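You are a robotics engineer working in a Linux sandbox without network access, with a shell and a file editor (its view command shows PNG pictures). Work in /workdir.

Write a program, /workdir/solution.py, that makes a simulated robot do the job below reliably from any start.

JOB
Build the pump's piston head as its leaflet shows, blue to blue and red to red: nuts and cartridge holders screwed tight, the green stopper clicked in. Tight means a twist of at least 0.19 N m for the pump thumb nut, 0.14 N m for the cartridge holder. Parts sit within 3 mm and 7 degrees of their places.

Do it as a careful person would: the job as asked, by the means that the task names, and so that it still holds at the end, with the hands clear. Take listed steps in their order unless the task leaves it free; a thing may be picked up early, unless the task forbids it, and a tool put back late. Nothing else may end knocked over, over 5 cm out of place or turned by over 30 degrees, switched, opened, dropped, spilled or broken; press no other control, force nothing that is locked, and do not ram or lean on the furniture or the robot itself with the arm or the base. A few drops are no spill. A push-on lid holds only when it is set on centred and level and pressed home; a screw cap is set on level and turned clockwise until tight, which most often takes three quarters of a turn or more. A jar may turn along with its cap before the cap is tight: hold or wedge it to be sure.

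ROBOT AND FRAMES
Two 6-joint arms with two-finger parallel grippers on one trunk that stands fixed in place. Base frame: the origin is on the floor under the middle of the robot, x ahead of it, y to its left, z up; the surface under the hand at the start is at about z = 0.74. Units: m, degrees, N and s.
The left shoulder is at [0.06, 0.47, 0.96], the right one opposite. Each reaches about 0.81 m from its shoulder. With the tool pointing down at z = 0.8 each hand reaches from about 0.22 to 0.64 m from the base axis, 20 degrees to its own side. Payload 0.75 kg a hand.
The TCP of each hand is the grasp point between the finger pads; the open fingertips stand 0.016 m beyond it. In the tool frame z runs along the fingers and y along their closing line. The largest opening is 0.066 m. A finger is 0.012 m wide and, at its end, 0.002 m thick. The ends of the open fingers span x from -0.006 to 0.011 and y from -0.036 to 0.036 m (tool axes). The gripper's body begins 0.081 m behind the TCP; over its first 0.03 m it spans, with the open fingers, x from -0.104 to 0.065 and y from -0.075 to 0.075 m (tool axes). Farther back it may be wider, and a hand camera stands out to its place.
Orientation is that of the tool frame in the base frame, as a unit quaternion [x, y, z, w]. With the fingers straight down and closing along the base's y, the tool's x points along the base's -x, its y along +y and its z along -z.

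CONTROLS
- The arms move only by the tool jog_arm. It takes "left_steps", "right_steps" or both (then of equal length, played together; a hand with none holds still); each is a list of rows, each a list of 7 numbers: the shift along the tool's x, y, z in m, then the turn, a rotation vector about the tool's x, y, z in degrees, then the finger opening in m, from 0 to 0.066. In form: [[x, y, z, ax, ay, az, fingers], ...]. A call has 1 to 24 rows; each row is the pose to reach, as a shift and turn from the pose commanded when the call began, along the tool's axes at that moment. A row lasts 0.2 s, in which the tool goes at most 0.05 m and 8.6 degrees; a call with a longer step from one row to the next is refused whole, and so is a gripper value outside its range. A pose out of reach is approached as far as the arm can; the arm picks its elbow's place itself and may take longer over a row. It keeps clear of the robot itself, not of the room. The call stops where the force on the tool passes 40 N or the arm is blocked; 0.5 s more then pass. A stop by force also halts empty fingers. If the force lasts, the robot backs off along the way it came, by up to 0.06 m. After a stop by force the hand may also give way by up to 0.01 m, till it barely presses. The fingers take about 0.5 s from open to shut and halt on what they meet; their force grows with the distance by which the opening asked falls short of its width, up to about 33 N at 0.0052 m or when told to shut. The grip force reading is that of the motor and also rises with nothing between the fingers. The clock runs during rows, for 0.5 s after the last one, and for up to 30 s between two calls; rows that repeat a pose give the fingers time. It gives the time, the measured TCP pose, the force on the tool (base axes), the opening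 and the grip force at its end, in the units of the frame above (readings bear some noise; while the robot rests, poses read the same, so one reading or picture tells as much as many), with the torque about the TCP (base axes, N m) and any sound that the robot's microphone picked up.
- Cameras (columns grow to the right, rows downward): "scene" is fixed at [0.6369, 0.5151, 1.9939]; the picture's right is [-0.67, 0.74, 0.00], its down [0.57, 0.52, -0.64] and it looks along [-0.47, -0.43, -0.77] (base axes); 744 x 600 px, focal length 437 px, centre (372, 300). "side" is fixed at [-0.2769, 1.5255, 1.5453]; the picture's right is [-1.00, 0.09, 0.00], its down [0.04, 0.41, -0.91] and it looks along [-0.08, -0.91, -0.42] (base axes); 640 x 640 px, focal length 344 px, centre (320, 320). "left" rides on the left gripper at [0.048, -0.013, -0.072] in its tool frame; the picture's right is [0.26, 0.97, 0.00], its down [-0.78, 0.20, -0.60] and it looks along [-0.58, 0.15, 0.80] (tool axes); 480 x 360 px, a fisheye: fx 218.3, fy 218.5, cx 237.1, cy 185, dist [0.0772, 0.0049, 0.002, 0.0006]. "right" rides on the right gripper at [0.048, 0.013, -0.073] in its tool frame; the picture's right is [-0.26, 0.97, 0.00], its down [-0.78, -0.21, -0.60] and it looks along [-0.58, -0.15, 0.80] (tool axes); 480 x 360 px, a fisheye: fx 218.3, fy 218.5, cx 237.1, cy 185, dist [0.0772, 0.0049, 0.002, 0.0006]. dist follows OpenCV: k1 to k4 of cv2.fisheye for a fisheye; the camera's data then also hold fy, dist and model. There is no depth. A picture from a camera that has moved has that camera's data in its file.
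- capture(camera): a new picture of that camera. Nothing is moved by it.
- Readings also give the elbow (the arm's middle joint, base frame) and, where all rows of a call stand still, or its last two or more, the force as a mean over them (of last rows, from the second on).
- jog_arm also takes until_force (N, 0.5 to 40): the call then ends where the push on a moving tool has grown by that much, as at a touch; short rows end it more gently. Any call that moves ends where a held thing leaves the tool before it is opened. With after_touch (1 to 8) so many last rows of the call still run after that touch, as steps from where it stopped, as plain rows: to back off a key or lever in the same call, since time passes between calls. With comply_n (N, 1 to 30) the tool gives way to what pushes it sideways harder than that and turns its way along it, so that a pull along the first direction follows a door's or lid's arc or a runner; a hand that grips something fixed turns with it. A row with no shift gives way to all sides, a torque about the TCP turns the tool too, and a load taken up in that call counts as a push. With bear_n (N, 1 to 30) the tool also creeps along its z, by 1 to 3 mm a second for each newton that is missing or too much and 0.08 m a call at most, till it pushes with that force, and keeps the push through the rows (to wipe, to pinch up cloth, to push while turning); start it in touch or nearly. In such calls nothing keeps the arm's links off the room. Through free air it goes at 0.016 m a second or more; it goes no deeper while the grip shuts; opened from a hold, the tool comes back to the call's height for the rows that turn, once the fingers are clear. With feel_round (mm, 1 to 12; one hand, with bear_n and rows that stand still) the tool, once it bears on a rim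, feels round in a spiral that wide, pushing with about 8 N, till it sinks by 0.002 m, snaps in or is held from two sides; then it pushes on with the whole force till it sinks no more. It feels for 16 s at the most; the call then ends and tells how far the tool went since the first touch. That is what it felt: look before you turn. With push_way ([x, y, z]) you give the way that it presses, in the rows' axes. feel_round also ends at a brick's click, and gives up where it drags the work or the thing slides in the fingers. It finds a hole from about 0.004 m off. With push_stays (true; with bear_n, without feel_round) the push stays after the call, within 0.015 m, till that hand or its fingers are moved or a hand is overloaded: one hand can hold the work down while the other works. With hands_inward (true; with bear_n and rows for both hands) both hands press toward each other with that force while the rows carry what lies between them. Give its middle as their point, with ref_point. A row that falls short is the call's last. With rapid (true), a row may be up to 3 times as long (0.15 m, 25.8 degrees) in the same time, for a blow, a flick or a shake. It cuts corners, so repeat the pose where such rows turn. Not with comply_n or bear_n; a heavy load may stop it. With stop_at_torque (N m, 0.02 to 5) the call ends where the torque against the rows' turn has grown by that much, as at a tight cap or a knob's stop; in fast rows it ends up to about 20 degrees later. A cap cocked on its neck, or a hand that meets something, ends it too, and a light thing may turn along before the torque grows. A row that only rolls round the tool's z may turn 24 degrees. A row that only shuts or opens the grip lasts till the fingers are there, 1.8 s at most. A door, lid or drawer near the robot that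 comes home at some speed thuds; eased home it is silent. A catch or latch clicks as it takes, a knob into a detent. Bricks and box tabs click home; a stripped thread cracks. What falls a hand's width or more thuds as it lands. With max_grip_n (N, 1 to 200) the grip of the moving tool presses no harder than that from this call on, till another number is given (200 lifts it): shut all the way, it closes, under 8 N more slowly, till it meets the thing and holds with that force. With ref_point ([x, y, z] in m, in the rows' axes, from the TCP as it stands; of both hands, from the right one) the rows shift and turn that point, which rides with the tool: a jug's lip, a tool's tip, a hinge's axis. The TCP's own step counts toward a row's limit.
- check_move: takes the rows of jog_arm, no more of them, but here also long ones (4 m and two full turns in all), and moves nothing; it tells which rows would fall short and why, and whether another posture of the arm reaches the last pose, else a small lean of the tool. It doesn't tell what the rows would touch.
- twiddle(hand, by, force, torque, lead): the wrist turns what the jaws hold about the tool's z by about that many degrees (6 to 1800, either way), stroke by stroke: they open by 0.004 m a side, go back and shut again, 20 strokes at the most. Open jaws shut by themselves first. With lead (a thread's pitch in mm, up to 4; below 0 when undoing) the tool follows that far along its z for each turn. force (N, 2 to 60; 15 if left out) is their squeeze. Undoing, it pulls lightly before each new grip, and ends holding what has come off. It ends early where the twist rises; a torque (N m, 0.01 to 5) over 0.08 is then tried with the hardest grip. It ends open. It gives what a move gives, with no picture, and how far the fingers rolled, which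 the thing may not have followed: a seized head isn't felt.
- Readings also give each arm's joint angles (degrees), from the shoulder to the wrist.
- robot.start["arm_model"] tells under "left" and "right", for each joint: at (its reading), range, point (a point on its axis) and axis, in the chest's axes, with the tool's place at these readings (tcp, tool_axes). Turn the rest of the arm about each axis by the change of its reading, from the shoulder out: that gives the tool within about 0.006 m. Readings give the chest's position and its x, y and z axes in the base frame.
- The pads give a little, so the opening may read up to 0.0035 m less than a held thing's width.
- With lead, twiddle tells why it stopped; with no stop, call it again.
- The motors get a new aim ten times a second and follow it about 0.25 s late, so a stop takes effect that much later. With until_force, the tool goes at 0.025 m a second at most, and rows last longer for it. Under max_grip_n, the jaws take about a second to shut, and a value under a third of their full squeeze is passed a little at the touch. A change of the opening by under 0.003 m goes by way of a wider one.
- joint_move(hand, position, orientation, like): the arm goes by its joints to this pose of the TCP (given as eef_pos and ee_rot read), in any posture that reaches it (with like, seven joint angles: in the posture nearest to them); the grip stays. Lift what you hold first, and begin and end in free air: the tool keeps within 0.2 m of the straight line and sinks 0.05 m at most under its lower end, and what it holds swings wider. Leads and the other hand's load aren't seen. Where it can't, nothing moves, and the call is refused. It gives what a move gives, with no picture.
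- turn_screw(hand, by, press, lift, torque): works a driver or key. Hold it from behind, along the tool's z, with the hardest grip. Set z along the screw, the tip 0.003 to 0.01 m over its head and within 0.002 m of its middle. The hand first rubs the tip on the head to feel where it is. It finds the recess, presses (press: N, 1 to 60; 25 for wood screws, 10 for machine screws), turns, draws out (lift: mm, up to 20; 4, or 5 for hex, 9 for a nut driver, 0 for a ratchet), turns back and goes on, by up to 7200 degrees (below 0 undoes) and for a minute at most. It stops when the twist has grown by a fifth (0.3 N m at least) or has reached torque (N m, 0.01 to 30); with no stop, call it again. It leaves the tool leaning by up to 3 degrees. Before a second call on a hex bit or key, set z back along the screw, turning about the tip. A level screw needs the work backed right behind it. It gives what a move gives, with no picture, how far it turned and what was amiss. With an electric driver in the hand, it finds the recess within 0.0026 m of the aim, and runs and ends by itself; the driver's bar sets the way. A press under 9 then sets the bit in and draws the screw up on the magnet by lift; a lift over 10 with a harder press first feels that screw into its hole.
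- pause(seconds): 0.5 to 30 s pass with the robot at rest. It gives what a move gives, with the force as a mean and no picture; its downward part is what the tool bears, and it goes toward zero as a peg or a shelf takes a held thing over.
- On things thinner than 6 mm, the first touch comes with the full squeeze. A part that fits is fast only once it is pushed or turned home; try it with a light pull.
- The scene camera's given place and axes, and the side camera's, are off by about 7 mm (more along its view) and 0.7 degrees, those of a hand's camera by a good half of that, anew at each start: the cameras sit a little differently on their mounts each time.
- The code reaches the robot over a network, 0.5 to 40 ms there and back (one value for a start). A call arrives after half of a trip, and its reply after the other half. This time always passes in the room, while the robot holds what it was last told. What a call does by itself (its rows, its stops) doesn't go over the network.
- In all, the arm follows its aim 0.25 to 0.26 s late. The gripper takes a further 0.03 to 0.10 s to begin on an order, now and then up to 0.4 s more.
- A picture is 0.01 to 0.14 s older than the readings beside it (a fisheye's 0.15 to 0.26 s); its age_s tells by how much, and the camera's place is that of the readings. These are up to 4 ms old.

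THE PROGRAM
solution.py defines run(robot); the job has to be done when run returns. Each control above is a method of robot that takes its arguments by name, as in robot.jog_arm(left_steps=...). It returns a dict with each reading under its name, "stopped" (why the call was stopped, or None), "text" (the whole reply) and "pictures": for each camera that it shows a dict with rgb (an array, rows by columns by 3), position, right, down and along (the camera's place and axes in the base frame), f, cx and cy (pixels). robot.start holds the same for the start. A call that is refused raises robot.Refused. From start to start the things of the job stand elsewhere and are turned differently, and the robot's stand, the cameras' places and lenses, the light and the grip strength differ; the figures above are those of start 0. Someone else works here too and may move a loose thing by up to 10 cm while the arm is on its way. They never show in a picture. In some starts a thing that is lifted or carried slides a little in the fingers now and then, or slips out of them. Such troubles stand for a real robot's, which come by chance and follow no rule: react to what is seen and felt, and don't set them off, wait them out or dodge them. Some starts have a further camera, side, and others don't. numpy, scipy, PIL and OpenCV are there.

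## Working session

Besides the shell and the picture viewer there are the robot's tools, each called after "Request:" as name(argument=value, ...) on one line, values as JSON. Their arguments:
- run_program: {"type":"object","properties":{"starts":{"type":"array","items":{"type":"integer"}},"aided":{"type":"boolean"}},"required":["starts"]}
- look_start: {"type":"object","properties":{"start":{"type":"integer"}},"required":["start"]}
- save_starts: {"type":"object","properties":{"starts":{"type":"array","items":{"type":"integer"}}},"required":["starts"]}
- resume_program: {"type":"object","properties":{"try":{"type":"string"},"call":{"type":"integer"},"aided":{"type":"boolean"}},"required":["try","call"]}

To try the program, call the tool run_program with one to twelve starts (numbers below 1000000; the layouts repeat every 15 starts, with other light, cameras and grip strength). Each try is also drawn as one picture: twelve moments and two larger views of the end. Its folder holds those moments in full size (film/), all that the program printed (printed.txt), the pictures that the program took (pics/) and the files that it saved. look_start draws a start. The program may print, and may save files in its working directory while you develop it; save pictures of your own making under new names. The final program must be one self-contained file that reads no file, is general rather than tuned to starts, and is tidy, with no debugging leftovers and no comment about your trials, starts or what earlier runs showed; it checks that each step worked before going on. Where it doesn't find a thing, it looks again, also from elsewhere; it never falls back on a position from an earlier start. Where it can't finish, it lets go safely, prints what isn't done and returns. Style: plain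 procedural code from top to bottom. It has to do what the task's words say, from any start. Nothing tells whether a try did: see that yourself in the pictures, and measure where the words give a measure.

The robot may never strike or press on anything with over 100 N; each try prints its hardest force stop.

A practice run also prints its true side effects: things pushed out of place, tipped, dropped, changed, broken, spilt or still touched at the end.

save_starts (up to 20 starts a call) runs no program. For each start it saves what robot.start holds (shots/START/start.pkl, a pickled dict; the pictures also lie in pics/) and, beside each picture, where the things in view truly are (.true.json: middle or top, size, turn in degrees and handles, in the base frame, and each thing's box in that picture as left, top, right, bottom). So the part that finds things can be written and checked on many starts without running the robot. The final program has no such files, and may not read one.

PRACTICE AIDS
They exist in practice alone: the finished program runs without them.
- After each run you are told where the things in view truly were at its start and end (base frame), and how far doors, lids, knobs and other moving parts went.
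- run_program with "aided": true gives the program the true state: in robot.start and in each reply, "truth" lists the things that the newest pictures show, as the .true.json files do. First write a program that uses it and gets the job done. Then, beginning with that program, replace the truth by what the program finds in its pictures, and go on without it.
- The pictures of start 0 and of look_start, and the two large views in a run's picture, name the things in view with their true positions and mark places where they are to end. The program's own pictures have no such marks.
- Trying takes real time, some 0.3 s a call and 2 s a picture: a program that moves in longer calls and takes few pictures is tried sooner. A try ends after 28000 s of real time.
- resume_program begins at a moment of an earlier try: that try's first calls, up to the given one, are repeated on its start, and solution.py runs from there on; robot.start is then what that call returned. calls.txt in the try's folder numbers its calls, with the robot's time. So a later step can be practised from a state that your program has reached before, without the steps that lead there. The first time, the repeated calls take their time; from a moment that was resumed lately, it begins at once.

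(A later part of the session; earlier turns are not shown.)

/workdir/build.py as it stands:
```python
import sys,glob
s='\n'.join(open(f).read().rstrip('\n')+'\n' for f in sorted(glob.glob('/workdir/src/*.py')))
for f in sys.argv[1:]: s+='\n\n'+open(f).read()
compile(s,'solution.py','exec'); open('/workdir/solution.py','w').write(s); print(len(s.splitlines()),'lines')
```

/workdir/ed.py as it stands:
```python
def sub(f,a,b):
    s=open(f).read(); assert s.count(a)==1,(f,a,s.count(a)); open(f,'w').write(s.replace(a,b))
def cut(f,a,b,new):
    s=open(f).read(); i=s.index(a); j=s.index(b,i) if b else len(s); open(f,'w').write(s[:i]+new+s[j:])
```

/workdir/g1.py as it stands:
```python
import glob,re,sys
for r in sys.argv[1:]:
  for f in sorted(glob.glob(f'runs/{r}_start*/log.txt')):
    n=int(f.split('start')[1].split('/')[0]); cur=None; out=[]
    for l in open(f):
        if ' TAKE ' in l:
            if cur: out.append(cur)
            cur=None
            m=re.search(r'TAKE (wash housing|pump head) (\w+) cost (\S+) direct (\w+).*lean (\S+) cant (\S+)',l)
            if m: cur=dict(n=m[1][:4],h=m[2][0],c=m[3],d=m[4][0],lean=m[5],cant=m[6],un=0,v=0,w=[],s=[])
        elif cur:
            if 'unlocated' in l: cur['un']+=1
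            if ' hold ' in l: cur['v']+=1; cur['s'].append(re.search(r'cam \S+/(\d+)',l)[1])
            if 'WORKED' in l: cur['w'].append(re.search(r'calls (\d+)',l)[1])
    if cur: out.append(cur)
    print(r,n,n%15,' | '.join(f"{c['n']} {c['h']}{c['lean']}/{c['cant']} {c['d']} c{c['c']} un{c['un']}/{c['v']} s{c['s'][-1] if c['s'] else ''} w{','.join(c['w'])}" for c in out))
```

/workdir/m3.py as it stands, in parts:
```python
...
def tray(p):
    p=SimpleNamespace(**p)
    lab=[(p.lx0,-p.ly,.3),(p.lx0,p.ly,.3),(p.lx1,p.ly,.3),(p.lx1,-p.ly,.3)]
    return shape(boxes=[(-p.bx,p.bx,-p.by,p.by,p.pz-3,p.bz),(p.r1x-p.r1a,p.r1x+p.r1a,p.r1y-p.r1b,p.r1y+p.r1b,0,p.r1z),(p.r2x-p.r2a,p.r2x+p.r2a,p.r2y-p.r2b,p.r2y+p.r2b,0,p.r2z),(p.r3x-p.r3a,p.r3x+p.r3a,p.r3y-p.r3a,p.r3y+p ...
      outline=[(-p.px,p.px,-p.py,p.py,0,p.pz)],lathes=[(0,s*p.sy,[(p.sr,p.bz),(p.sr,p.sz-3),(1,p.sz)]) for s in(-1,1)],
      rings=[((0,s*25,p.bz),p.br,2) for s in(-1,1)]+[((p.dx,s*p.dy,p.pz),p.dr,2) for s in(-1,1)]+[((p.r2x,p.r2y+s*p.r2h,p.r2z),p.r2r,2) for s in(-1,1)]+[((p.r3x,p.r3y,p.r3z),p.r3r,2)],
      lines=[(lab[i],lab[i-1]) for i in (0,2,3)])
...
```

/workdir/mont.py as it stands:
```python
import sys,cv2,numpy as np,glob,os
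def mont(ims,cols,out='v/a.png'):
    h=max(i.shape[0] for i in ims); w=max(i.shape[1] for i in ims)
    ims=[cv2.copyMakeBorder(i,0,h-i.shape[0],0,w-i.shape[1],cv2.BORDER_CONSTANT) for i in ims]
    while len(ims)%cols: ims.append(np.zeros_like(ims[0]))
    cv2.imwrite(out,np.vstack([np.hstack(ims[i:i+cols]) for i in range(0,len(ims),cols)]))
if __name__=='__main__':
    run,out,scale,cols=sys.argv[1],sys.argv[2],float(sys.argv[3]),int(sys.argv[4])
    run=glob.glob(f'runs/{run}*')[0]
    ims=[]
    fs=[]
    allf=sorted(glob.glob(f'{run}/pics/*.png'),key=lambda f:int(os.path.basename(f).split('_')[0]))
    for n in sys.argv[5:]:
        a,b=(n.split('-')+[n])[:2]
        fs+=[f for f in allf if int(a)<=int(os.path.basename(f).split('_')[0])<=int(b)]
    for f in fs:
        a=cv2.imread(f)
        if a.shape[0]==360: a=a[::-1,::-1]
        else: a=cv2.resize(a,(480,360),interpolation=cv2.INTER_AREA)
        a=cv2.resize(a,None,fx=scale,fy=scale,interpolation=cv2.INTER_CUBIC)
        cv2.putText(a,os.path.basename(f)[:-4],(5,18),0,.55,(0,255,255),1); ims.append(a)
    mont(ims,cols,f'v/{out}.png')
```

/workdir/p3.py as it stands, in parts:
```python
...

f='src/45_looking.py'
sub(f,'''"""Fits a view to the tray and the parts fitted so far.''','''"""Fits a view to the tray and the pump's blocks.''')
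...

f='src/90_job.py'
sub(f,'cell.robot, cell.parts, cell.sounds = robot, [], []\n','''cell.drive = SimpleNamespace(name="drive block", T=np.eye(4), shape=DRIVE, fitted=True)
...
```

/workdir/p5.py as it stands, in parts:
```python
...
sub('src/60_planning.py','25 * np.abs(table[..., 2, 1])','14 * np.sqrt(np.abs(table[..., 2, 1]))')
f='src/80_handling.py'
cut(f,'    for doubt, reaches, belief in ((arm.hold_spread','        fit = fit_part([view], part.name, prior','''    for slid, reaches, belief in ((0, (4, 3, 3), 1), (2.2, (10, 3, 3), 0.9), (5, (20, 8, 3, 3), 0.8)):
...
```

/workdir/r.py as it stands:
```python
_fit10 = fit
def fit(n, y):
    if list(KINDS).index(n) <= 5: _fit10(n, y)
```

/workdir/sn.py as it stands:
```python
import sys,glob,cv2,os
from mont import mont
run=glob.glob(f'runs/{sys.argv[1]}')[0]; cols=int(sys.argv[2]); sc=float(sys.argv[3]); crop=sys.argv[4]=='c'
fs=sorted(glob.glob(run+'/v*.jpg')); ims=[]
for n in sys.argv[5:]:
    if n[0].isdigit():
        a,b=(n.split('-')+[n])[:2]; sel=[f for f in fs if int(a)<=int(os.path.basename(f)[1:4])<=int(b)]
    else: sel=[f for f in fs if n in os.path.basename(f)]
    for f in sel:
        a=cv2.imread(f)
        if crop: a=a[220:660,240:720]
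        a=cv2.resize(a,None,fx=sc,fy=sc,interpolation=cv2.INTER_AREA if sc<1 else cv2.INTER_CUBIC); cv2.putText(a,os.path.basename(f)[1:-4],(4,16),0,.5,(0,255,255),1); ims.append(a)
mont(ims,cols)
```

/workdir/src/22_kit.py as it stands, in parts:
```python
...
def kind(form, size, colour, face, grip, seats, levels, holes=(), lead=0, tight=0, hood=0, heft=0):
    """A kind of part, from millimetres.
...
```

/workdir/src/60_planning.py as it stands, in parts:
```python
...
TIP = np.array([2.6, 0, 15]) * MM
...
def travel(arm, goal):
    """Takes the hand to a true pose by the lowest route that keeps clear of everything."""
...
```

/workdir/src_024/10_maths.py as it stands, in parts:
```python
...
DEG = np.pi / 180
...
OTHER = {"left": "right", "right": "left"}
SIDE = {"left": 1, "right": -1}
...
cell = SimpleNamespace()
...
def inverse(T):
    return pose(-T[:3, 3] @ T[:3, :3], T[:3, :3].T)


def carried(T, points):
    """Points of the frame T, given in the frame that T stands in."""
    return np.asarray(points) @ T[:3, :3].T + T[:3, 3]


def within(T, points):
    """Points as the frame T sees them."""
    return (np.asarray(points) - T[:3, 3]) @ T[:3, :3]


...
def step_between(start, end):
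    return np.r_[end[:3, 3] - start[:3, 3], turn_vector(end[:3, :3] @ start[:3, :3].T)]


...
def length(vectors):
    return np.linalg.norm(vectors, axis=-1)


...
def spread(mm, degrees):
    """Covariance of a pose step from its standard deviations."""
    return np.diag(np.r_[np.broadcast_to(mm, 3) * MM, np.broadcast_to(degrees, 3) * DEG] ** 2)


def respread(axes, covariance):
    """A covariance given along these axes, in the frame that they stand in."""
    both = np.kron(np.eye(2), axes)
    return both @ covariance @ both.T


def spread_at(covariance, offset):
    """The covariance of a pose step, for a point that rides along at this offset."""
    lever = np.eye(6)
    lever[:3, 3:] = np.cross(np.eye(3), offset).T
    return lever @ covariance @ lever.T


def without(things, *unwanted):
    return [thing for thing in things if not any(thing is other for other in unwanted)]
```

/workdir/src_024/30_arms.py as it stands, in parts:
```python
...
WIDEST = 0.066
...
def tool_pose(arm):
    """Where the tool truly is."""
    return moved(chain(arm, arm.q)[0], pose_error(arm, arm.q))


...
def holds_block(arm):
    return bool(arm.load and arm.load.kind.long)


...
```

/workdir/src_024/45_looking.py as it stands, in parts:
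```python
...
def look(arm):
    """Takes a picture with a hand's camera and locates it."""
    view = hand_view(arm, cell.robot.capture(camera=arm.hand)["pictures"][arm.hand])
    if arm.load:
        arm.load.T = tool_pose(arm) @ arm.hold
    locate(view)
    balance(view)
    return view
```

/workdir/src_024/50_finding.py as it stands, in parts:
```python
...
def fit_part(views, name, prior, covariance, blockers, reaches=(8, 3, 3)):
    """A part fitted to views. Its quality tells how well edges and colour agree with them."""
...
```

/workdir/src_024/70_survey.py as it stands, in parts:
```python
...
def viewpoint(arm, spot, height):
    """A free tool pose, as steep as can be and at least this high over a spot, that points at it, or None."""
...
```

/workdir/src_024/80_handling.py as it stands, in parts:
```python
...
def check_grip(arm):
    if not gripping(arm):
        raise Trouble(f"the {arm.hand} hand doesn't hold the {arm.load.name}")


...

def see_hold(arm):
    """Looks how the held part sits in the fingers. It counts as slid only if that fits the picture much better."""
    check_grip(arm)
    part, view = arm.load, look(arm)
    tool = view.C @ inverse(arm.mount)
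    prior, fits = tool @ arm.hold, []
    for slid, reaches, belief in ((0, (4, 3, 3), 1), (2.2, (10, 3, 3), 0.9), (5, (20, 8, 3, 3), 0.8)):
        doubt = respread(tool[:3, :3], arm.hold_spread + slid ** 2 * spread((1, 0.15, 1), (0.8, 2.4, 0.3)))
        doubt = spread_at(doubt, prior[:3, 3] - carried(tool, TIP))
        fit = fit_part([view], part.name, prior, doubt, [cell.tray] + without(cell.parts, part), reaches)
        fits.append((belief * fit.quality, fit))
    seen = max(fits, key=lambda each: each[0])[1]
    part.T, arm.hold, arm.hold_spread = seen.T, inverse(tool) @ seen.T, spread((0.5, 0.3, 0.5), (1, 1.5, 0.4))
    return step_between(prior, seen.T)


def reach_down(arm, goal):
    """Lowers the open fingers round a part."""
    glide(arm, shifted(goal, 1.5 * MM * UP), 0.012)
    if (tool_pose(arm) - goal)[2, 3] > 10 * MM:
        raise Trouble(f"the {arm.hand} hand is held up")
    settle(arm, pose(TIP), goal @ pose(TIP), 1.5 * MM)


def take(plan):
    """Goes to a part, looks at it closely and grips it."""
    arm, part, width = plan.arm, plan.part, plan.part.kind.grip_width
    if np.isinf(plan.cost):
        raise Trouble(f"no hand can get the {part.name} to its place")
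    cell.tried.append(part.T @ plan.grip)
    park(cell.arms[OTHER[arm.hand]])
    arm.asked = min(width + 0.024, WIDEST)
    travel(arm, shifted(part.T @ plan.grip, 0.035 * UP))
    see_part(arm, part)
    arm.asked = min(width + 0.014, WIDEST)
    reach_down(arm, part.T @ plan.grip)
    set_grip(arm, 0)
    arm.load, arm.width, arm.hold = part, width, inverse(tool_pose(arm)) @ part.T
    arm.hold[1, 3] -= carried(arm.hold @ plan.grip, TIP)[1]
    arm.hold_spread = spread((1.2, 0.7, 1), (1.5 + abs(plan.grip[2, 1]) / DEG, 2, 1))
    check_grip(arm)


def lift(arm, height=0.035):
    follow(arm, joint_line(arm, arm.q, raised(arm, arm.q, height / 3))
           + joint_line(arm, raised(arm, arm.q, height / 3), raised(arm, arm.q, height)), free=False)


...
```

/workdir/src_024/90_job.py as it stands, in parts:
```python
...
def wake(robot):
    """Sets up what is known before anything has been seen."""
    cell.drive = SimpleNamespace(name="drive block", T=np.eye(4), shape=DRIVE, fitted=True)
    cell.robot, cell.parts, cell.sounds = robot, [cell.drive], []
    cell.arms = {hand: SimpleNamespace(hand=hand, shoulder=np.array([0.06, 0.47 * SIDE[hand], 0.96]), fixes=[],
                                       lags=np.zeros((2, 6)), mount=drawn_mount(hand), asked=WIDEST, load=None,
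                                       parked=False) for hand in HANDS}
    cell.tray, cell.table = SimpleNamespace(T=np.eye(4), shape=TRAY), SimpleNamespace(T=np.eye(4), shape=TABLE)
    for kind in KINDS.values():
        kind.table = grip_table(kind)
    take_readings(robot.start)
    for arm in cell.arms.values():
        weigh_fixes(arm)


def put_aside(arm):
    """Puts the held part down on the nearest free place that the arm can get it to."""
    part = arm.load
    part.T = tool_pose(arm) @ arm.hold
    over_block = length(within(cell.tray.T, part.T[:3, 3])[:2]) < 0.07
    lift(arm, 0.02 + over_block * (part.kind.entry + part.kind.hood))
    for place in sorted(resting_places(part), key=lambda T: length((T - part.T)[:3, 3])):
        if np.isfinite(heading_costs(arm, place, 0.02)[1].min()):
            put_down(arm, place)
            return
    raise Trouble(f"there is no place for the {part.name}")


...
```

Request:
run_program(starts=[95,100,110,111,115,126])

```text
start 95: the program ran to its end; ended at 422 s after 297 calls; force stops 0; side effects: none; picture: runs/025_start95/film.png
truly, at the start (base frame, m): pump piston middle [0.49, 0.3, 0.78], turned -90.0 degrees; guide bush middle [0.401, 0.128, 0.752], turned 27.0 degrees; wash seal middle [0.426, 0.329, 0.75], turned -80.0 degrees; piston seal middle [0.37, 0.325, 0.75], turned -46.0 degrees; pump piston middle [0.49, 0.25, 0.78], turned -90.0 degrees; guide bush middle [0.323, 0.152, 0.746], turned -3.0 degrees; wash seal middle [0.454, 0.084, 0.75], turned 56.0 degrees; piston seal middle [0.532, 0.26, 0.75], turned 66.0 degrees; wash housing middle [0.59, 0.225, 0.761], turned -90.0 degrees; pump head middle [0.59, -0.225, 0.767], turned -90.0 degrees; inlet check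 cartridge middle [0.444, 0.011, 0.762], turned 16.0 degrees; outlet check cartridge middle [0.445, -0.094, 0.762], turned 117.0 degrees; pump thumb nut middle [0.328, -0.024, 0.748], turned -82.0 degrees; cartridge holder middle [0.393, -0.053, 0.765], turned -122.0 degrees; pump thumb nut middle [0.437, -0.294, 0.754], turned 42.0 degrees; cartridge holder middle [0.39, -0.103, 0.765], turned -29.0 degrees
truly, at the end (base frame, m): pump piston middle [0.555, -0.025, 0.808], turned 175.0 degrees; piston seal middle [0.555, 0.025, 0.83], turned 85.0 degrees; pump piston middle [0.555, 0.025, 0.808], turned -147.0 degrees; piston seal middle [0.556, -0.025, 0.83], turned 142.0 degrees; wash housing middle [0.555, 0.0, 0.811], turned -90.0 degrees; pump head middle [0.555, 0.0, 0.847], turned -90.0 degrees; inlet check cartridge middle [0.444, 0.011, 0.762], turned 16.0 degrees; outlet check cartridge middle [0.445, -0.094, 0.762], turned 117.0 degrees; pump thumb nut middle [0.328, -0.024, 0.748], turned -82.0 degrees; cartridge holder middle [0.393, -0.053, 0.765], turned -122.0 degrees; pump thumb nut middle [0.437, -0.294, 0.754], turned 42.0 degrees; cartridge holder middle [0.39, -0.103, 0.765], turned -29.0 degrees; purge stopper middle [0.64, -0.264, 0.776], turned -34.0 degrees
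The piston head is built.

start 100: the program ran to its end; ended at 333 s after 237 calls; force stops 0; side effects: none; picture: runs/025_start100/film.png
truly, at the start (base frame, m): pump piston middle [0.49, 0.3, 0.78], turned -90.0 degrees; guide bush middle [0.365, -0.001, 0.752], turned -118.0 degrees; wash seal middle [0.397, 0.249, 0.75], turned 85.0 degrees; piston seal middle [0.633, 0.397, 0.744], turned 40.0 degrees; pump piston middle [0.49, 0.25, 0.78], turned -90.0 degrees; guide bush middle [0.313, -0.174, 0.746], turned 135.0 degrees; wash seal middle [0.52, 0.176, 0.75], turned 77.0 degrees; piston seal middle [0.412, 0.385, 0.744], turned 109.0 degrees; wash housing middle [0.59, 0.225, 0.761], turned -90.0 degrees; pump head middle [0.59, -0.225, 0.767], turned -90.0 degrees; inlet check cartridge middle [0.358, -0.242, 0.762], turned -29.0 degrees; outlet check cartridge middle [0.717, -0.262, 0.756], turned 17.0 degrees; pump thumb nut middle [0.408, 0.199, 0.754], turned 10.0 degrees; cartridge holder middle [0.382, -0.111, 0.765], turned -70.0 degrees; pump thumb nut middle [0.365, 0.297, 0.754], turned -81.0 degrees; cartridge holder middle [0.464, -0.269, 0.765], turned 135.0 degrees
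truly, at the end (base frame, m): pump piston middle [0.555, -0.025, 0.808], turned 174.0 degrees; guide bush middle [0.555, 0.024, 0.806], turned -68.0 degrees; piston seal middle [0.555, 0.025, 0.83], turned -68.0 degrees; pump piston middle [0.555, 0.025, 0.808], turned -147.0 degrees; guide bush middle [0.555, -0.026, 0.806], turned 163.0 degrees; wash seal middle [0.555, 0.024, 0.816], turned -16.0 degrees; piston seal middle [0.555, -0.025, 0.83], turned -173.0 degrees; wash housing middle [0.555, 0.0, 0.811], turned -90.0 degrees; pump head middle [0.555, 0.0, 0.847], turned -90.0 degrees; inlet check cartridge middle [0.358, -0.242, 0.762], turned -29.0 degrees; outlet check cartridge middle [0.717, -0.262, 0.756], turned 17.0 degrees; pump thumb nut middle [0.408, 0.199, 0.754], turned 10.0 degrees; cartridge holder middle [0.382, -0.111, 0.765], turned -70.0 degrees; pump thumb nut middle [0.365, 0.297, 0.754], turned -81.0 degrees; cartridge holder middle [0.464, -0.269, 0.765], turned 135.0 degrees; purge stopper middle [0.528, -0.188, 0.776], turned 119.0 degrees
The piston head is built.

start 110: the program ran to its end; ended at 625 s after 450 calls; force stops 0; side effects: none; picture: runs/025_start110/film.png
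truly, at the start (base frame, m): pump piston middle [0.49, 0.3, 0.78], turned -90.0 degrees; guide bush middle [0.401, 0.128, 0.752], turned 27.0 degrees; wash seal middle [0.426, 0.329, 0.75], turned -80.0 degrees; piston seal middle [0.37, 0.325, 0.75], turned -46.0 degrees; pump piston middle [0.49, 0.25, 0.78], turned -90.0 degrees; guide bush middle [0.323, 0.152, 0.746], turned -3.0 degrees; wash seal middle [0.454, 0.084, 0.75], turned 56.0 degrees; piston seal middle [0.532, 0.26, 0.75], turned 66.0 degrees; wash housing middle [0.59, 0.225, 0.761], turned -90.0 degrees; pump head middle [0.59, -0.225, 0.767], turned -90.0 degrees; inlet check cartridge middle [0.444, 0.011, 0.762], turned 16.0 degrees; outlet check cartridge middle [0.445, -0.094, 0.762], turned 117.0 degrees; pump thumb nut middle [0.328, -0.024, 0.748], turned -82.0 degrees; cartridge holder middle [0.393, -0.053, 0.765], turned -122.0 degrees; pump thumb nut middle [0.437, -0.294, 0.754], turned 42.0 degrees; cartridge holder middle [0.39, -0.103, 0.765], turned -29.0 degrees
truly, at the end (base frame, m): pump piston middle [0.555, -0.025, 0.808], turned 174.0 degrees; piston seal middle [0.556, 0.025, 0.83], turned 86.0 degrees; pump piston middle [0.555, 0.025, 0.808], turned -146.0 degrees; piston seal middle [0.555, -0.025, 0.83], turned 141.0 degrees; wash housing middle [0.555, 0.0, 0.811], turned -90.0 degrees; pump head middle [0.555, 0.0, 0.847], turned -90.0 degrees; inlet check cartridge middle [0.444, 0.011, 0.762], turned 16.0 degrees; outlet check cartridge middle [0.445, -0.094, 0.762], turned 117.0 degrees; pump thumb nut middle [0.328, -0.024, 0.748], turned -82.0 degrees; cartridge holder middle [0.393, -0.053, 0.765], turned -122.0 degrees; pump thumb nut middle [0.437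, -0.294, 0.754], turned 42.0 degrees; cartridge holder middle [0.39, -0.103, 0.765], turned -29.0 degrees; purge stopper middle [0.64, -0.264, 0.776], turned -34.0 degrees
The piston head is built.

start 111: the program ran to its end; ended at 681 s after 472 calls; force stops 0; side effects: none; picture: runs/025_start111/film.png
truly, at the start (base frame, m): pump piston middle [0.54, 0.2, 0.78], turned -90.0 degrees; guide bush middle [0.415, 0.04, 0.752], turned 42.0 degrees; wash seal middle [0.546, 0.101, 0.75], turned 148.0 degrees; piston seal middle [0.455, -0.015, 0.75], turned -102.0 degrees; pump piston middle [0.54, 0.15, 0.78], turned -90.0 degrees; guide bush middle [0.521, 0.327, 0.746], turned 159.0 degrees; wash seal middle [0.524, 0.046, 0.75], turned 115.0 degrees; piston seal middle [0.512, -0.102, 0.75], turned -150.0 degrees; wash housing middle [0.64, 0.125, 0.761], turned -90.0 degrees; pump head middle [0.631, -0.31, 0.767], turned -47.0 degrees; inlet check cartridge middle [0.357, -0.036, 0.756], turned 102.0 degrees; outlet check cartridge middle [0.444, -0.183, 0.762], turned -25.0 degrees; pump thumb nut middle [0.429, -0.276, 0.754], turned 153.0 degrees; cartridge holder middle [0.747, -0.365, 0.759], turned 155.0 degrees; pump thumb nut middle [0.413, -0.132, 0.754], turned -113.0 degrees; cartridge holder middle [0.492, -0.301, 0.765], turned 59.0 degrees
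truly, at the end (base frame, m): pump piston middle [0.605, -0.075, 0.808], turned -135.0 degrees; guide bush middle [0.605, -0.075, 0.806], turned 57.0 degrees; wash seal middle [0.605, -0.125, 0.816], turned 102.0 degrees; piston seal middle [0.605, -0.125, 0.83], turned -124.0 degrees; pump piston middle [0.605, -0.125, 0.808], turned -160.0 degrees; guide bush middle [0.605, -0.125, 0.806], turned 57.0 degrees; wash seal middle [0.605, -0.075, 0.816], turned 102.0 degrees; piston seal middle [0.605, -0.075, 0.83], turned -124.0 degrees; wash housing middle [0.605, -0.1, 0.811], turned -90.0 degrees; pump head middle [0.605, -0.1, 0.847], turned -90.0 degrees; inlet check cartridge middle [0.357, -0.036, 0.756], turned 102.0 degrees; outlet check cartridge middle [0.444, -0.183, 0.762], turned -25.0 degrees; pump thumb nut middle [0.429, -0.276, 0.754], turned 153.0 degrees; cartridge holder middle [0.747, -0.365, 0.759], turned 155.0 degrees; pump thumb nut middle [0.413, -0.132, 0.754], turned -112.0 degrees; cartridge holder middle [0.492, -0.301, 0.765], turned 59.0 degrees
Looking again, as the piston seal is not where it was expected.
The piston head is built.

start 115: the program ran to its end; ended at 990 s after 735 calls; force stops 0; side effects: none; picture: runs/025_start115/film.png
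truly, at the start (base frame, m): pump piston middle [0.49, 0.3, 0.78], turned -90.0 degrees; guide bush middle [0.365, -0.001, 0.752], turned -118.0 degrees; wash seal middle [0.397, 0.249, 0.75], turned 85.0 degrees; piston seal middle [0.633, 0.397, 0.744], turned 40.0 degrees; pump piston middle [0.49, 0.25, 0.78], turned -90.0 degrees; guide bush middle [0.313, -0.174, 0.746], turned 135.0 degrees; wash seal middle [0.52, 0.176, 0.75], turned 77.0 degrees; piston seal middle [0.412, 0.385, 0.744], turned 109.0 degrees; wash housing middle [0.59, 0.225, 0.761], turned -90.0 degrees; pump head middle [0.59, -0.225, 0.767], turned -90.0 degrees; inlet check cartridge middle [0.358, -0.242, 0.762], turned -29.0 degrees; outlet check cartridge middle [0.717, -0.262, 0.756], turned 17.0 degrees; pump thumb nut middle [0.408, 0.199, 0.754], turned 10.0 degrees; cartridge holder middle [0.382, -0.111, 0.765], turned -70.0 degrees; pump thumb nut middle [0.365, 0.297, 0.754], turned -81.0 degrees; cartridge holder middle [0.464, -0.269, 0.765], turned 135.0 degrees
truly, at the end (base frame, m): wash housing middle [0.555, 0.001, 0.811], turned -90.0 degrees; pump head middle [0.555, 0.001, 0.847], turned -90.0 degrees; inlet check cartridge middle [0.358, -0.242, 0.762], turned -28.0 degrees; outlet check cartridge middle [0.717, -0.262, 0.756], turned 17.0 degrees; pump thumb nut middle [0.408, 0.199, 0.754], turned 10.0 degrees; cartridge holder middle [0.382, -0.111, 0.765], turned -70.0 degrees; pump thumb nut middle [0.365, 0.297, 0.754], turned -80.0 degrees; cartridge holder middle [0.464, -0.269, 0.765], turned 135.0 degrees; purge stopper middle [0.528, -0.188, 0.776], turned 119.0 degrees
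Looking again, as the pump head does not go in.
Looking again, as the pump head does not go in.
The piston head is built.

start 126: the program ran to its end; ended at 574 s after 398 calls; force stops 0; side effects: none; picture: runs/025_start126/film.png
truly, at the start (base frame, m): pump piston middle [0.54, 0.2, 0.78], turned -90.0 degrees; guide bush middle [0.415, 0.04, 0.752], turned 42.0 degrees; wash seal middle [0.546, 0.101, 0.75], turned 148.0 degrees; piston seal middle [0.455, -0.015, 0.75], turned -102.0 degrees; pump piston middle [0.54, 0.15, 0.78], turned -90.0 degrees; guide bush middle [0.521, 0.327, 0.746], turned 159.0 degrees; wash seal middle [0.524, 0.046, 0.75], turned 115.0 degrees; piston seal middle [0.512, -0.102, 0.75], turned -150.0 degrees; wash housing middle [0.64, 0.125, 0.761], turned -90.0 degrees; pump head middle [0.631, -0.31, 0.767], turned -47.0 degrees; inlet check cartridge middle [0.357, -0.036, 0.756], turned 102.0 degrees; outlet check cartridge middle [0.444, -0.183, 0.762], turned -25.0 degrees; pump thumb nut middle [0.429, -0.276, 0.754], turned 153.0 degrees; cartridge holder middle [0.747, -0.365, 0.759], turned 155.0 degrees; pump thumb nut middle [0.413, -0.132, 0.754], turned -113.0 degrees; cartridge holder middle [0.492, -0.301, 0.765], turned 59.0 degrees
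truly, at the end (base frame, m): pump piston middle [0.605, -0.075, 0.808], turned -123.0 degrees; guide bush middle [0.605, -0.075, 0.806], turned 58.0 degrees; wash seal middle [0.605, -0.125, 0.816], turned 91.0 degrees; piston seal middle [0.605, -0.075, 0.83], turned -97.0 degrees; pump piston middle [0.605, -0.125, 0.808], turned -159.0 degrees; guide bush middle [0.605, -0.125, 0.806], turned 68.0 degrees; wash seal middle [0.605, -0.075, 0.816], turned 90.0 degrees; wash housing middle [0.605, -0.1, 0.811], turned -90.0 degrees; pump head middle [0.605, -0.1, 0.847], turned -90.0 degrees; inlet check cartridge middle [0.357, -0.036, 0.756], turned 102.0 degrees; outlet check cartridge middle [0.444, -0.183, 0.762], turned -25.0 degrees; pump thumb nut middle [0.429, -0.276, 0.754], turned 153.0 degrees; cartridge holder middle [0.747, -0.365, 0.759], turned 155.0 degrees; pump thumb nut middle [0.413, -0.132, 0.754], turned -112.0 degrees; cartridge holder middle [0.492, -0.301, 0.765], turned 59.0 degrees; purge stopper middle [0.508, -0.5, 0.77], turned -120.0 degrees
The piston head is built.
```

```bash
cd /workdir && python3 g1.py 025; awk '/FIT pump head/{f=1} f' runs/025_start115/log.txt | grep -v unlocated | cut -c1-190 | sed 's/  */ /g' | head -48; python3 sn.py 025_start115 3 0.6 f 40-45
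```

```text
025 100 10 wash l55/0 T c8.77 un2/2 s0 w9 | pump r55/0 T c5.68 un2/2 s0 w7
025 110 5 wash l55/0 T c9.20 un29/29 s0 w55,49,59 | pump r15/0 F c14.89 un0/2 s169 w | pump r55/0 T c6.89 un2/2 s0 w7
025 111 6 wash l46/8 F c33.03 un0/2 s144 w | wash r50/0 T c9.05 un0/2 s53 w10 | pump r5/0 F c18.09 un0/2 s341 w | pump r55/0 T c6.49 un0/2 s35 w7
025 115 10 wash l55/0 T c8.82 un2/2 s0 w8 | pump r55/0 T c5.67 un28/32 s121 w63,46,58 | pump r55/0 T c6.30 un31/32 s56 w52,47,53 | pump l60/0 T c7.27 un2/2 s0 w5
025 126 6 wash l51/8 F c32.67 un0/2 s71 w | wash r50/0 T c8.94 un0/3 s45 w14 | pump r5/0 F c18.03 un0/2 s331 w | pump r55/0 T c6.56 un3/3 s0 w14
025 95 5 wash l55/0 T c9.33 un5/5 s0 w39 | pump r15/0 F c14.97 un0/2 s164 w | pump r55/0 T c6.89 un2/2 s0 w7
 305.6 FIT pump head 0.00
 305.6 TAKE pump head right cost 5.67 direct True from [ 34.29 -224.68 0.62 0. 0.2 ] lean 55 cant 0 q [ 8. 58. 66. 63. 65. -115.] to [0. 0.]
 314.6 see v37 cam 0.75/328 fits 0.78/0.48 0.78/0.48 moved [ 0.29 0.39 -1.05 0.41 0.16 0.18]
 316.3 glide [ 0.08 0.26 0.59 -0.27 -0.06 0.19] F [-11.7 -1.6 4.8] w 66.0
 317.6 gripped 33 N [ 0.92 0.17 2.18 -0.17 -0.25 0.08] F [-9.6 -1.5 4. ] w 49.7
 324.6 hold v38 cam 0.00/0 fits 0.60/0.38 0.62/0.39 0.67/0.41 moved [-0.96 0.44 0.04 -0.16 0.47 1.19] camjump [ 0. -0. 0.] at [ -1.23 1.02 149.03 -0.35 0.47]
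 326.6 glide [ 1.14 -1.75 -2.55 -0.68 -0.32 -0.11] F [ 6.2 4.4 -0.2] w 49.7
 326.6 hold v39 cam 0.00/0 fits 0.58/0.35 0.63/0.38 0.58/0.35 moved [-0.02 0.11 -0.02 -0.01 -0.01 0.08] camjump [-0. -0. -0.] at [ 1.27 -1.98 130.45 -0.32 0.68]
 327.7 steer [ 0.28 0.14 1.83 0.01 -0.13 0.07] F [ 1.7 1.6 -0.1] w 49.7
 328.6 press [ -0.01 0.37 127.77 0.06 -0.06] F [2.2 0.3 0.5] w 49.7
 329.6 press [ -0.12 -0.56 125.05 -0. 0.36] F [-12.9 -7.7 0.5] w 49.7
 330.5 press [ 0.09 -0.36 125.13 -0.13 0.35] F [-2.6 -2. 0.7] w 49.7
 331.4 press [ 0.19 0.05 124.91 -0.25 0.15] F [-1.9 -1.2 0.7] w 49.7
 332.4 press [ 0.36 0.24 124.3 -0.18 0.1 ] F [-0.7 -1.5 3.6] w 49.7
 337.1 glide [-1.35 0.06 -7.45 -1.07 -0.34 0.36] F [11.4 9.7 -9.6] w 49.7
 338.4 glide [-0.9 -0.15 -2.22 -0.47 0.26 0.17] F [ 6.7 4.2 -7.5] w 49.7
 338.4 hold v40 cam 0.00/0 fits 0.40/0.24 0.52/0.31 0.63/0.38 moved [-0.94 -3.7 0.18 2.19 1.55 0.7 ] camjump [ 0. -0. 0.] at [ -1.98 -4.09 132.29 1.81 -1.7 ]
 339.5 steer [ 1.51 -1.1 2.8 2.89 1.76 0.04] F [-0.3 -1.1 0.4] w 49.7
 340.4 steer [ 0.18 -1.19 1.74 2.8 2.14 0.13] F [-15.5 -9. -2.1] w 49.7
 341.4 steer [ 0.56 -1.26 1.72 2.91 2.29 0.13] F [-5. -4.8 -0.4] w 49.7
 342.3 press [ 1.86 -0.07 129.9 2.23 -3.38] F [-2.3 -1.9 1.6] w 49.7
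 343.3 press [ 1.03 0.88 130.53 2.52 -3.92] F [-5.3 -4.2 1.2] w 49.7
 349.4 glide [ 1.27 -0.73 1.37 -0.42 -0.43 -0.1 ] F [15.2 9.4 -6.4] w 49.7
 349.4 hold v41 cam 0.69/22 fits 0.51/0.31 0.67/0.40 0.64/0.38 moved [ 0.9 -1.3 -1.51 -2.26 -1.34 0.09] camjump [ 0. -0. 0.] at [ 2.17 -3.53 136.43 -1.77 2.67]
 350.4 steer [ 1.5 -1.37 3.63 -2.3 -1.42 -0.02] F [ 1.1 0.3 -0.8] w 49.7
 351.4 steer [ 1.23 -1.34 3.25 -2.26 -1.31 -0.04] F [ 1.4 -0.3 -1.2] w 49.7
 352.3 steer [ 0.46 0.39 4.51 -1.72 -1.36 0.23] F [4.3 3. 0.3] w 49.7
 353.2 press [ -0.61 -1.18 126. -0.28 2.11] F [3.8 2.7 0.3] w 49.7
 354.2 press [ -0.19 -1.19 125.38 -0.55 2.08] F [-5.2 -5. 1.2] w 49.7
 355.1 press [ 0.18 -1.48 124.31 -0.75 2.26] F [3.3 1.8 2.8] w 49.7
 356.1 press [ -0.11 -1.55 124.44 -0.64 2.21] F [-6.9 -4.5 0.3] w 49.7
 357.0 press [ -0.12 -1.46 124.36 -0.57 2.15] F [ 0. -1.3 2.1] w 49.7
 357.9 press [ 0.19 -1.21 124.3 -0.52 1.98] F [-0.7 -0.6 5.7] w 49.7
 362.5 glide [-1.32 -0.86 -1.71 -0.52 0.02 0.36] F [18.6 12. -4.9] w 49.7
 362.5 hold v42 cam 0.00/0 fits 0.64/0.38 0.58/0.35 0.61/0.37 moved [-0.22 0.22 -0.28 0.06 0.37 0.24] camjump [0. 0. 0.] at [ -1.31 0.37 128.37 0.38 0.46]
 363.6 steer [-1.16 -0.84 -2.89 -0.12 0.95 -0.28] F [-2.4 -1.2 -2.2] w 49.7
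 364.5 press [ 0.69 1.05 124.18 0.3 -0.14] F [7.4 4. 2.2] w 49.7
 365.4 press [ 0.64 1.14 124.13 0.28 -0.25] F [-1.7 -1.3 3.2] w 49.7
 366.4 press [ 0.25 1.02 124.16 0.21 -0.23] F [-10.5 -7.3 2.2] w 49.7
 371.7 glide [-0.14 -0.5 -2. -0.56 -0.19 0.33] F [18. 12.7 -6.9] w 49.7
 371.7 hold v43 cam 0.00/0 fits 0.60/0.36 0.62/0.37 0.73/0.45 moved [ 0.08 0.03 1.06 0.32 -0.29 -0.14] camjump [-0. 0. 0.] at [ -1.18 -1.1 129.29 -0.48 0.24]
 372.8 steer [ 1.09 -0.55 1.07 -0.23 -0.61 -0.14] F [-12.4 -8.7 -2.6] w 49.7
 373.7 steer [-0.2 -0.33 -2.02 -0.14 -0.17 -0.02] F [9.7 6. 0.6] w 49.7
 374.6 press [ -1.4 -0.49 125.35 -0.2 0.08] F [-5.5 -4. -0.3] w 49.7
 375.6 press [ -1.42 -0.44 125.37 -0.13 0.02] F [-4.9 -3.2 0.7] w 49.7
 377.1 glide [-0.61 -1.9 -1.24 -0.72 -0.31 0.31] F [-17. -11.4 -3.3] w 49.7
 377.1 hold v44 cam 0.00/0 fits 0.60/0.37 0.62/0.38 0.69/0.42 moved [ 0.14 0.02 0.02 0.05 -0.18 0.04] camjump [-0. 0. 0.] at [ 0.84 -2.92 130.24 -0.49 0.67]
 378.2 steer [ 1.64 -1.4 2.37 -0.33 -0.77 0.02] F [ 3.5 2.5 -0.3] w 49.7
```

View /workdir/v/a.png

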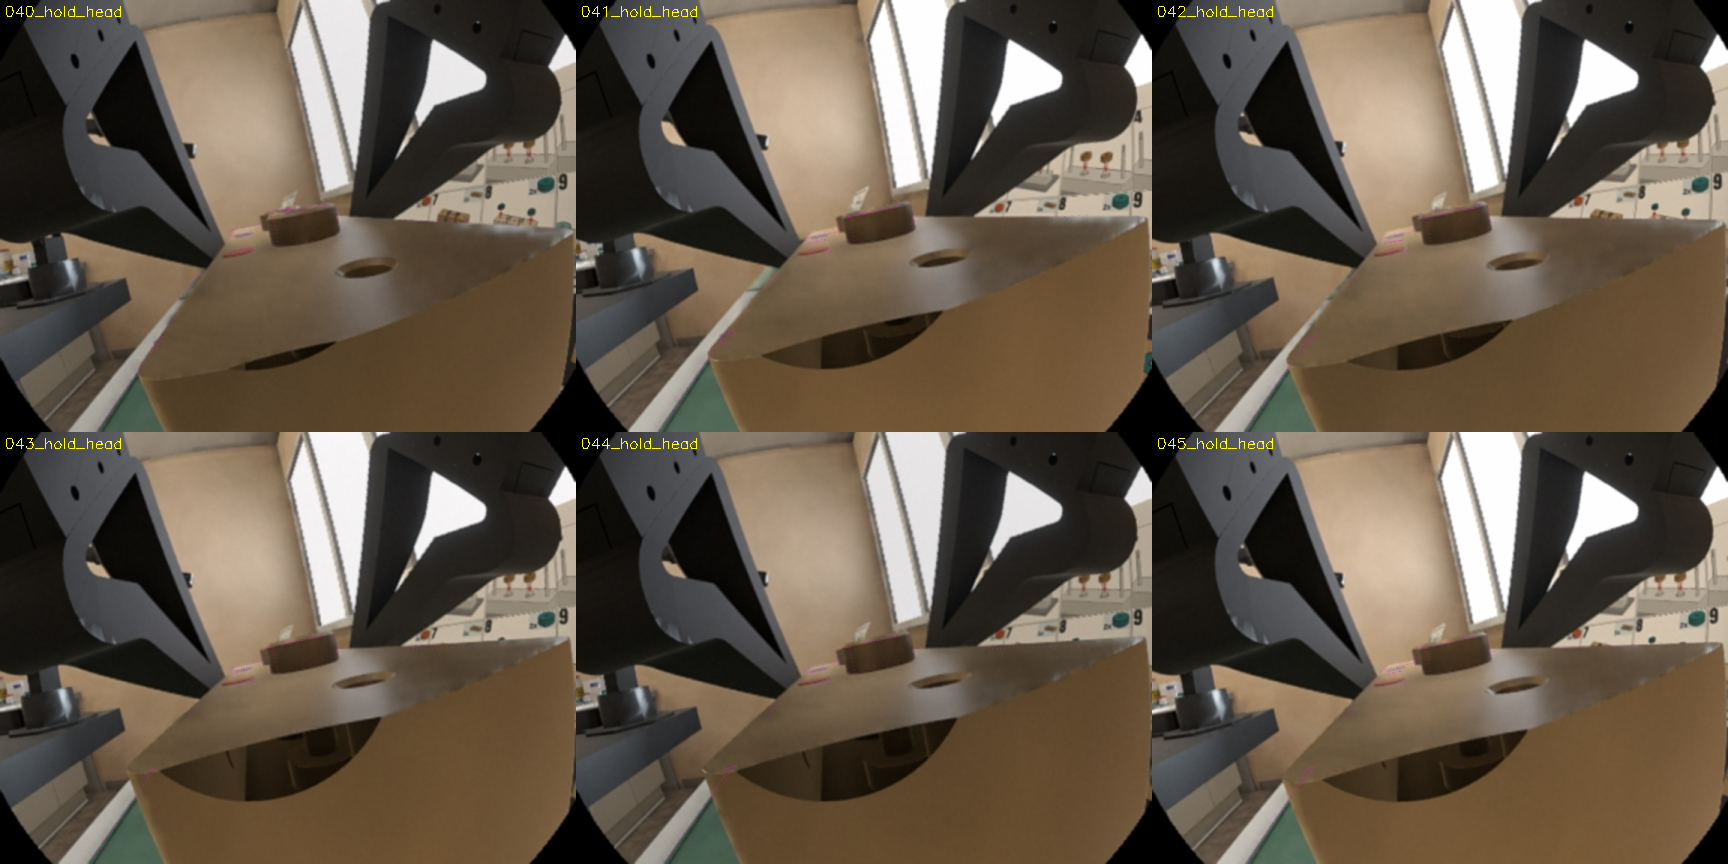

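```bash
cd /workdir && python3 - <<'E'
from ed import *
cut('src/80_handling.py','def see_hold(arm):','def reach_down','''def over_drive(arm):
    return length((tool_pose(arm) @ arm.hold - cell.drive.T)[:2, 3]) < 0.07


def play(arm, shifts, turns):
    """The spread of a part in the fingers. A block is gripped so wide that it turns only about their closing line."""
    return spread(shifts, np.multiply(turns, (0.2, 1, 0.2) if holds_block(arm) else 1))


def look_at_load(arm):
    """A view of the held part. Where a block on its way to the studs fills the picture, the other hand looks at it."""
    other = cell.arms[OTHER[arm.hand]]
    if holds_block(arm) and over_drive(arm) and (inverse(arm.hold) @ arm.mount)[2, 3] < arm.load.kind.face + 0.018:
        goal = viewpoint(other, carried(cell.drive.T, (-0.15, 0.1 * SIDE[other.hand], 0)), 0.17)
        if other.parked and goal is not None:
            other.asked = WIDEST
            travel(other, goal)
    return look(arm if other.parked else other)


def see_hold(arm):
    """Looks how the held part sits in the fingers. It counts as slid only if that fits the picture much better."""
    check_grip(arm)
    part, view = arm.load, look_at_load(arm)
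    if view.arm is arm:
        tool = view.C @ inverse(arm.mount)
    else:
        tool, arm.hold_spread = tool_pose(arm), arm.hold_spread + spread(0.7, 0.1)
    prior, fits = tool @ arm.hold, []
    for slid, reaches, belief in ((0, (4, 3, 3), 1), (2.2, (10, 3, 3), 0.9), (5, (20, 8, 3, 3), 0.8)):
        doubt = respread(tool[:3, :3], arm.hold_spread + slid ** 2 * play(arm, (1, 0.15, 1), (0.8, 2.4, 0.3)))
        doubt = spread_at(doubt, prior[:3, 3] - carried(tool, TIP))
        fit = fit_part([view], part.name, prior, doubt, [cell.tray] + without(cell.parts, part), reaches)
        fits.append((belief * fit.quality, fit))
    seen = max(fits, key=lambda each: each[0])[1]
    part.T, arm.hold, arm.hold_spread = seen.T, inverse(tool) @ seen.T, play(arm, (0.5, 0.3, 0.5), (1, 1.5, 0.4))
    return step_between(prior, seen.T)


''')
sub('src/80_handling.py','''spread((1.2, 0.7, 1), (1.5 + abs(plan.grip[2, 1]) / DEG, 2, 1))''','''play(arm, (1.2, 0.7, 1), (1.5, 2, 1)) + spread(0, np.array([1, 0, 0.2]) * plan.grip[2, 1] / DEG)''')
sub('src/45_looking.py','''    if arm.load:
        arm.load.T = tool_pose(arm) @ arm.hold
    locate''','''    for each in cell.arms.values():
        if each.load:
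            each.load.T = tool_pose(each) @ each.hold
    locate''')
sub('src/90_job.py','''    over_block = length(within(cell.tray.T, part.T[:3, 3])[:2]) < 0.07
    lift(arm, 0.02 + over_block * (part''','''    lift(arm, 0.02 + over_drive(arm) * (part''')
sub('src/90_job.py','''    for arm in cell.arms.values():
        if arm.load and not''','''    for arm in sorted(cell.arms.values(), key=lambda each: bool(each.load)):
        if arm.load and not''')
E
grep -n "def spread" -A6 src/10_maths.py; grep -n "see_hold" -A14 hooks.py; grep -n "'look'" -A8 hooks.py;  python3 build.py dev.py hooks.py r.py; for n in 110 115 95 126; do grep -B1 -E "FIT (wash housing|pump head)" runs/025_start$n/log.txt | grep STATE; done
```

```text
109:def spread(mm, degrees):
110-    """Covariance of a pose step from its standard deviations."""
111-    return np.diag(np.r_[np.broadcast_to(mm, 3) * MM, np.broadcast_to(degrees, 3) * DEG] ** 2)
112-
113-
114-def respread(axes, covariance):
115-    """A covariance given along these axes, in the frame that they stand in."""
--
120:def spread_at(covariance, offset):
121-    """The covariance of a pose step, for a point that rides along at this offset."""
122-    lever = np.eye(6)
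123-    lever[:3, 3:] = np.cross(np.eye(3), offset).T
124-    return lever @ covariance @ lever.T
125-
126-
34:@wrap('see_hold')
35-def _(old, arm):
36-    s = old(arm); log('  hold', keep('hold', arm.load), 'moved', mmdeg(s), 'camjump', mmdeg(step_between(LAST.view.C0 @ inverse(arm.mount) @ arm.hold, arm.load.T))[:3], 'at', ptray(arm.load.T)); return s
37-@wrap('see_seated')
38-def _(old, arm, part, seat):
39-    try: return old(arm, part, seat)
40-    finally: log('  SEATED', part.name, keep('seat', part), mmdeg(step_between(seat, part.T)))
41-def st(arm, tag, frame=None, goal=None):
42-    r = cell.reply; T = tool_pose(arm); tq = np.array(r[arm.hand + '_ft_torque'])
43-    F = T @ (frame if frame is not None else arm.hold if arm.load else pose(TIP))
44-    log('   ' + tag, ptray(F) if goal is None else mmdeg(step_between(goal, F)), 'F', np.array(r[arm.hand + '_contact_force']), 'w %.1f' % (arm.opening / MM))
45-@wrap('steer')
46-def _(old, arm, frame, goal, press=0.):
47-    old(arm, frame, goal, press); st(arm, 'press' if press else 'steer', frame, None if press else goal)
48-    if press > 5.5 * MM and arm.load.name == 'stopper': snap(hand_view(arm, cell.robot.capture(camera=arm.hand)['pictures'][arm.hand]), 'touch', [])
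17:@wrap('look')
18-def _(old, arm):
19-    v = LAST.view = old(arm); v.n = cell.robot.n; LAST.fits = []; return v
20-@wrap('fit_part')
21-def _(old, views, name, prior, *a):
22-    f = old(views, name, prior, *a)
23-    if not LAST.fits: LAST.prior = prior
24-    LAST.fits.append(f); return f
25-@wrap('take_stock')
1939 lines
 229.5 STATE 166
 557.8 STATE 407
 218.4 STATE 156
 305.6 STATE 218
 231.5 STATE 164
 357.3 STATE 256
 362.6 STATE 264
 492.0 STATE 347
```

```bash
cd /workdir && cp r.py r10.py; echo "RESUME=('025_start115',218); STEPS=1" > r.py; python3 build.py dev.py hooks.py r.py
```

```text
1937 lines
```

Request:
resume_program(try="025_start115", call=218)

```text
start 115: the program ran to its end; ended at 358 s after 30 calls; force stops 0; side effects: none; picture: runs/026_start115/film.png
truly, at the start (base frame, m): pump piston middle [0.49, 0.3, 0.78], turned -90.0 degrees; guide bush middle [0.365, -0.001, 0.752], turned -118.0 degrees; wash seal middle [0.397, 0.249, 0.75], turned 85.0 degrees; piston seal middle [0.633, 0.397, 0.744], turned 40.0 degrees; pump piston middle [0.49, 0.25, 0.78], turned -90.0 degrees; guide bush middle [0.313, -0.174, 0.746], turned 135.0 degrees; wash seal middle [0.52, 0.176, 0.75], turned 77.0 degrees; piston seal middle [0.412, 0.385, 0.744], turned 109.0 degrees; wash housing middle [0.59, 0.225, 0.761], turned -90.0 degrees; pump head middle [0.59, -0.225, 0.767], turned -90.0 degrees; inlet check cartridge middle [0.358, -0.242, 0.762], turned -29.0 degrees; outlet check cartridge middle [0.717, -0.262, 0.756], turned 17.0 degrees; pump thumb nut middle [0.408, 0.199, 0.754], turned 10.0 degrees; cartridge holder middle [0.382, -0.111, 0.765], turned -70.0 degrees; pump thumb nut middle [0.365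, 0.297, 0.754], turned -81.0 degrees; cartridge holder middle [0.464, -0.269, 0.765], turned 135.0 degrees
truly, at the end (base frame, m): pump piston middle [0.555, -0.025, 0.808], turned 170.0 degrees; piston seal middle [0.555, 0.025, 0.83], turned -67.0 degrees; pump piston middle [0.555, 0.025, 0.808], turned -146.0 degrees; piston seal middle [0.555, -0.025, 0.83], turned -172.0 degrees; wash housing middle [0.555, 0.001, 0.811], turned -90.0 degrees; pump head middle [0.555, 0.0, 0.847], turned -90.0 degrees; inlet check cartridge middle [0.358, -0.242, 0.762], turned -28.0 degrees; pump thumb nut middle [0.408, 0.199, 0.754], turned 10.0 degrees; cartridge holder middle [0.382, -0.111, 0.765], turned -70.0 degrees; pump thumb nut middle [0.365, 0.297, 0.754], turned -80.0 degrees; cartridge holder middle [0.464, -0.269, 0.765], turned 135.0 degrees; purge stopper middle [0.528, -0.188, 0.776], turned 119.0 degrees
The piston head is built.
```

```bash
cd /workdir && d=$(ls -d runs/026*); grep -v unlocated $d/log.txt | cut -c1-190 | sed 's/  */ /g' | head -40; python3 sn.py '026*' 2 1 f 2-3
```

```text
 305.7 STATE 218
 305.7 FIT pump head 0.00
 305.7 TAKE pump head right cost 5.67 direct True from [ 34.29 -224.68 0.62 0. 0.2 ] lean 55 cant 0 q [ 8. 58. 66. 63. 65. -115.] to [0. 0.]
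 314.7 see v1 cam 0.78/336 fits 0.78/0.49 0.78/0.49 moved [ 0.31 0.27 -1.05 0.39 0.18 0.17]
 316.4 glide [ 0.54 -0.04 0.62 -0.32 -0.3 0.3 ] F [-11.7 -2.5 5.2] w 66.0
 317.8 gripped 33 N [ 1.29 -0.1 2.44 -0.26 -0.52 0.25] F [-9.4 -1.4 3.7] w 49.7
 328.4 hold v2 cam 0.84/567 fits 0.72/0.61 0.72/0.61 0.73/0.62 moved [ 0.68 -0.37 1.37 0.09 -0.02 0.3 ] camjump [ 170.64 -100.79 2.18] at [ -0.34 -0.51 146.14 -0.55 0.54]
 330.1 glide [-0.35 -0.48 -0.14 -0.6 -0.47 0.33] F [ 2.5 2.4 -0.1] w 49.7
 330.1 hold v3 cam 0.85/562 fits 0.68/0.58 0.68/0.58 0.69/0.59 moved [ 0.04 0.38 -0.36 0.23 0.01 0.08] camjump [ 170.78 -100.06 -10.91] at [ -0.08 -0.39 132.54 -0.46 0.37]
 331.2 press [ -0.62 0.25 124.85 0.62 0.3 ] F [-14.8 -9.3 -1.8] w 49.7
 332.2 press [ -0.47 0.2 122.87 -0.43 0.79] F [-5. -3.2 1. ] w 49.7
 333.1 press [ -0.41 0.14 119.67 -1. 1.52] F [-6.8 -3.9 1.9] w 49.7
 334.3 sink 8 [ -0.18 0.05 111.28 -1.31 1.6 ] F [-3.7 -2.8 -0.4] w 49.7
 335.6 sink 11 [ 0.39 0.34 103.76 -1.37 1.43] F [2.4 2.4 1.8] w 49.7
 337.0 sink 14 [ 0.78 -0.02 94.14 -1.32 1.3 ] F [ 1.4 -0.8 2.9] w 49.7
 338.5 sink 17 [ 0.65 0.22 82.52 -1.14 1.24] F [-1.8 -4.2 4.5] w 49.7
 339.6 sink 6 [ 0.68 0.3 82.35 -1.09 1.13] F [-0.8 -2.8 4.5] w 49.7
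 340.6 press [ 0.11 -0.37 80. -0.23 1.6 ] F [-15.6 -9.4 3. ] w 49.7
 340.6 WORKED pump head calls 9 reached 47.00 of 47.00 q [ 34. 58. 47. 50. 53. -84.]
 345.2 SEATED pump head v4 cam 0.75/101 fits 0.76/0.72 0.22/0.21 [ 0.15 0.03 -1.52 0.17 0.32 -0.22]
 345.2 PRINT The piston head is built.
 357.8 END real 77.55 cpu 1.64
```

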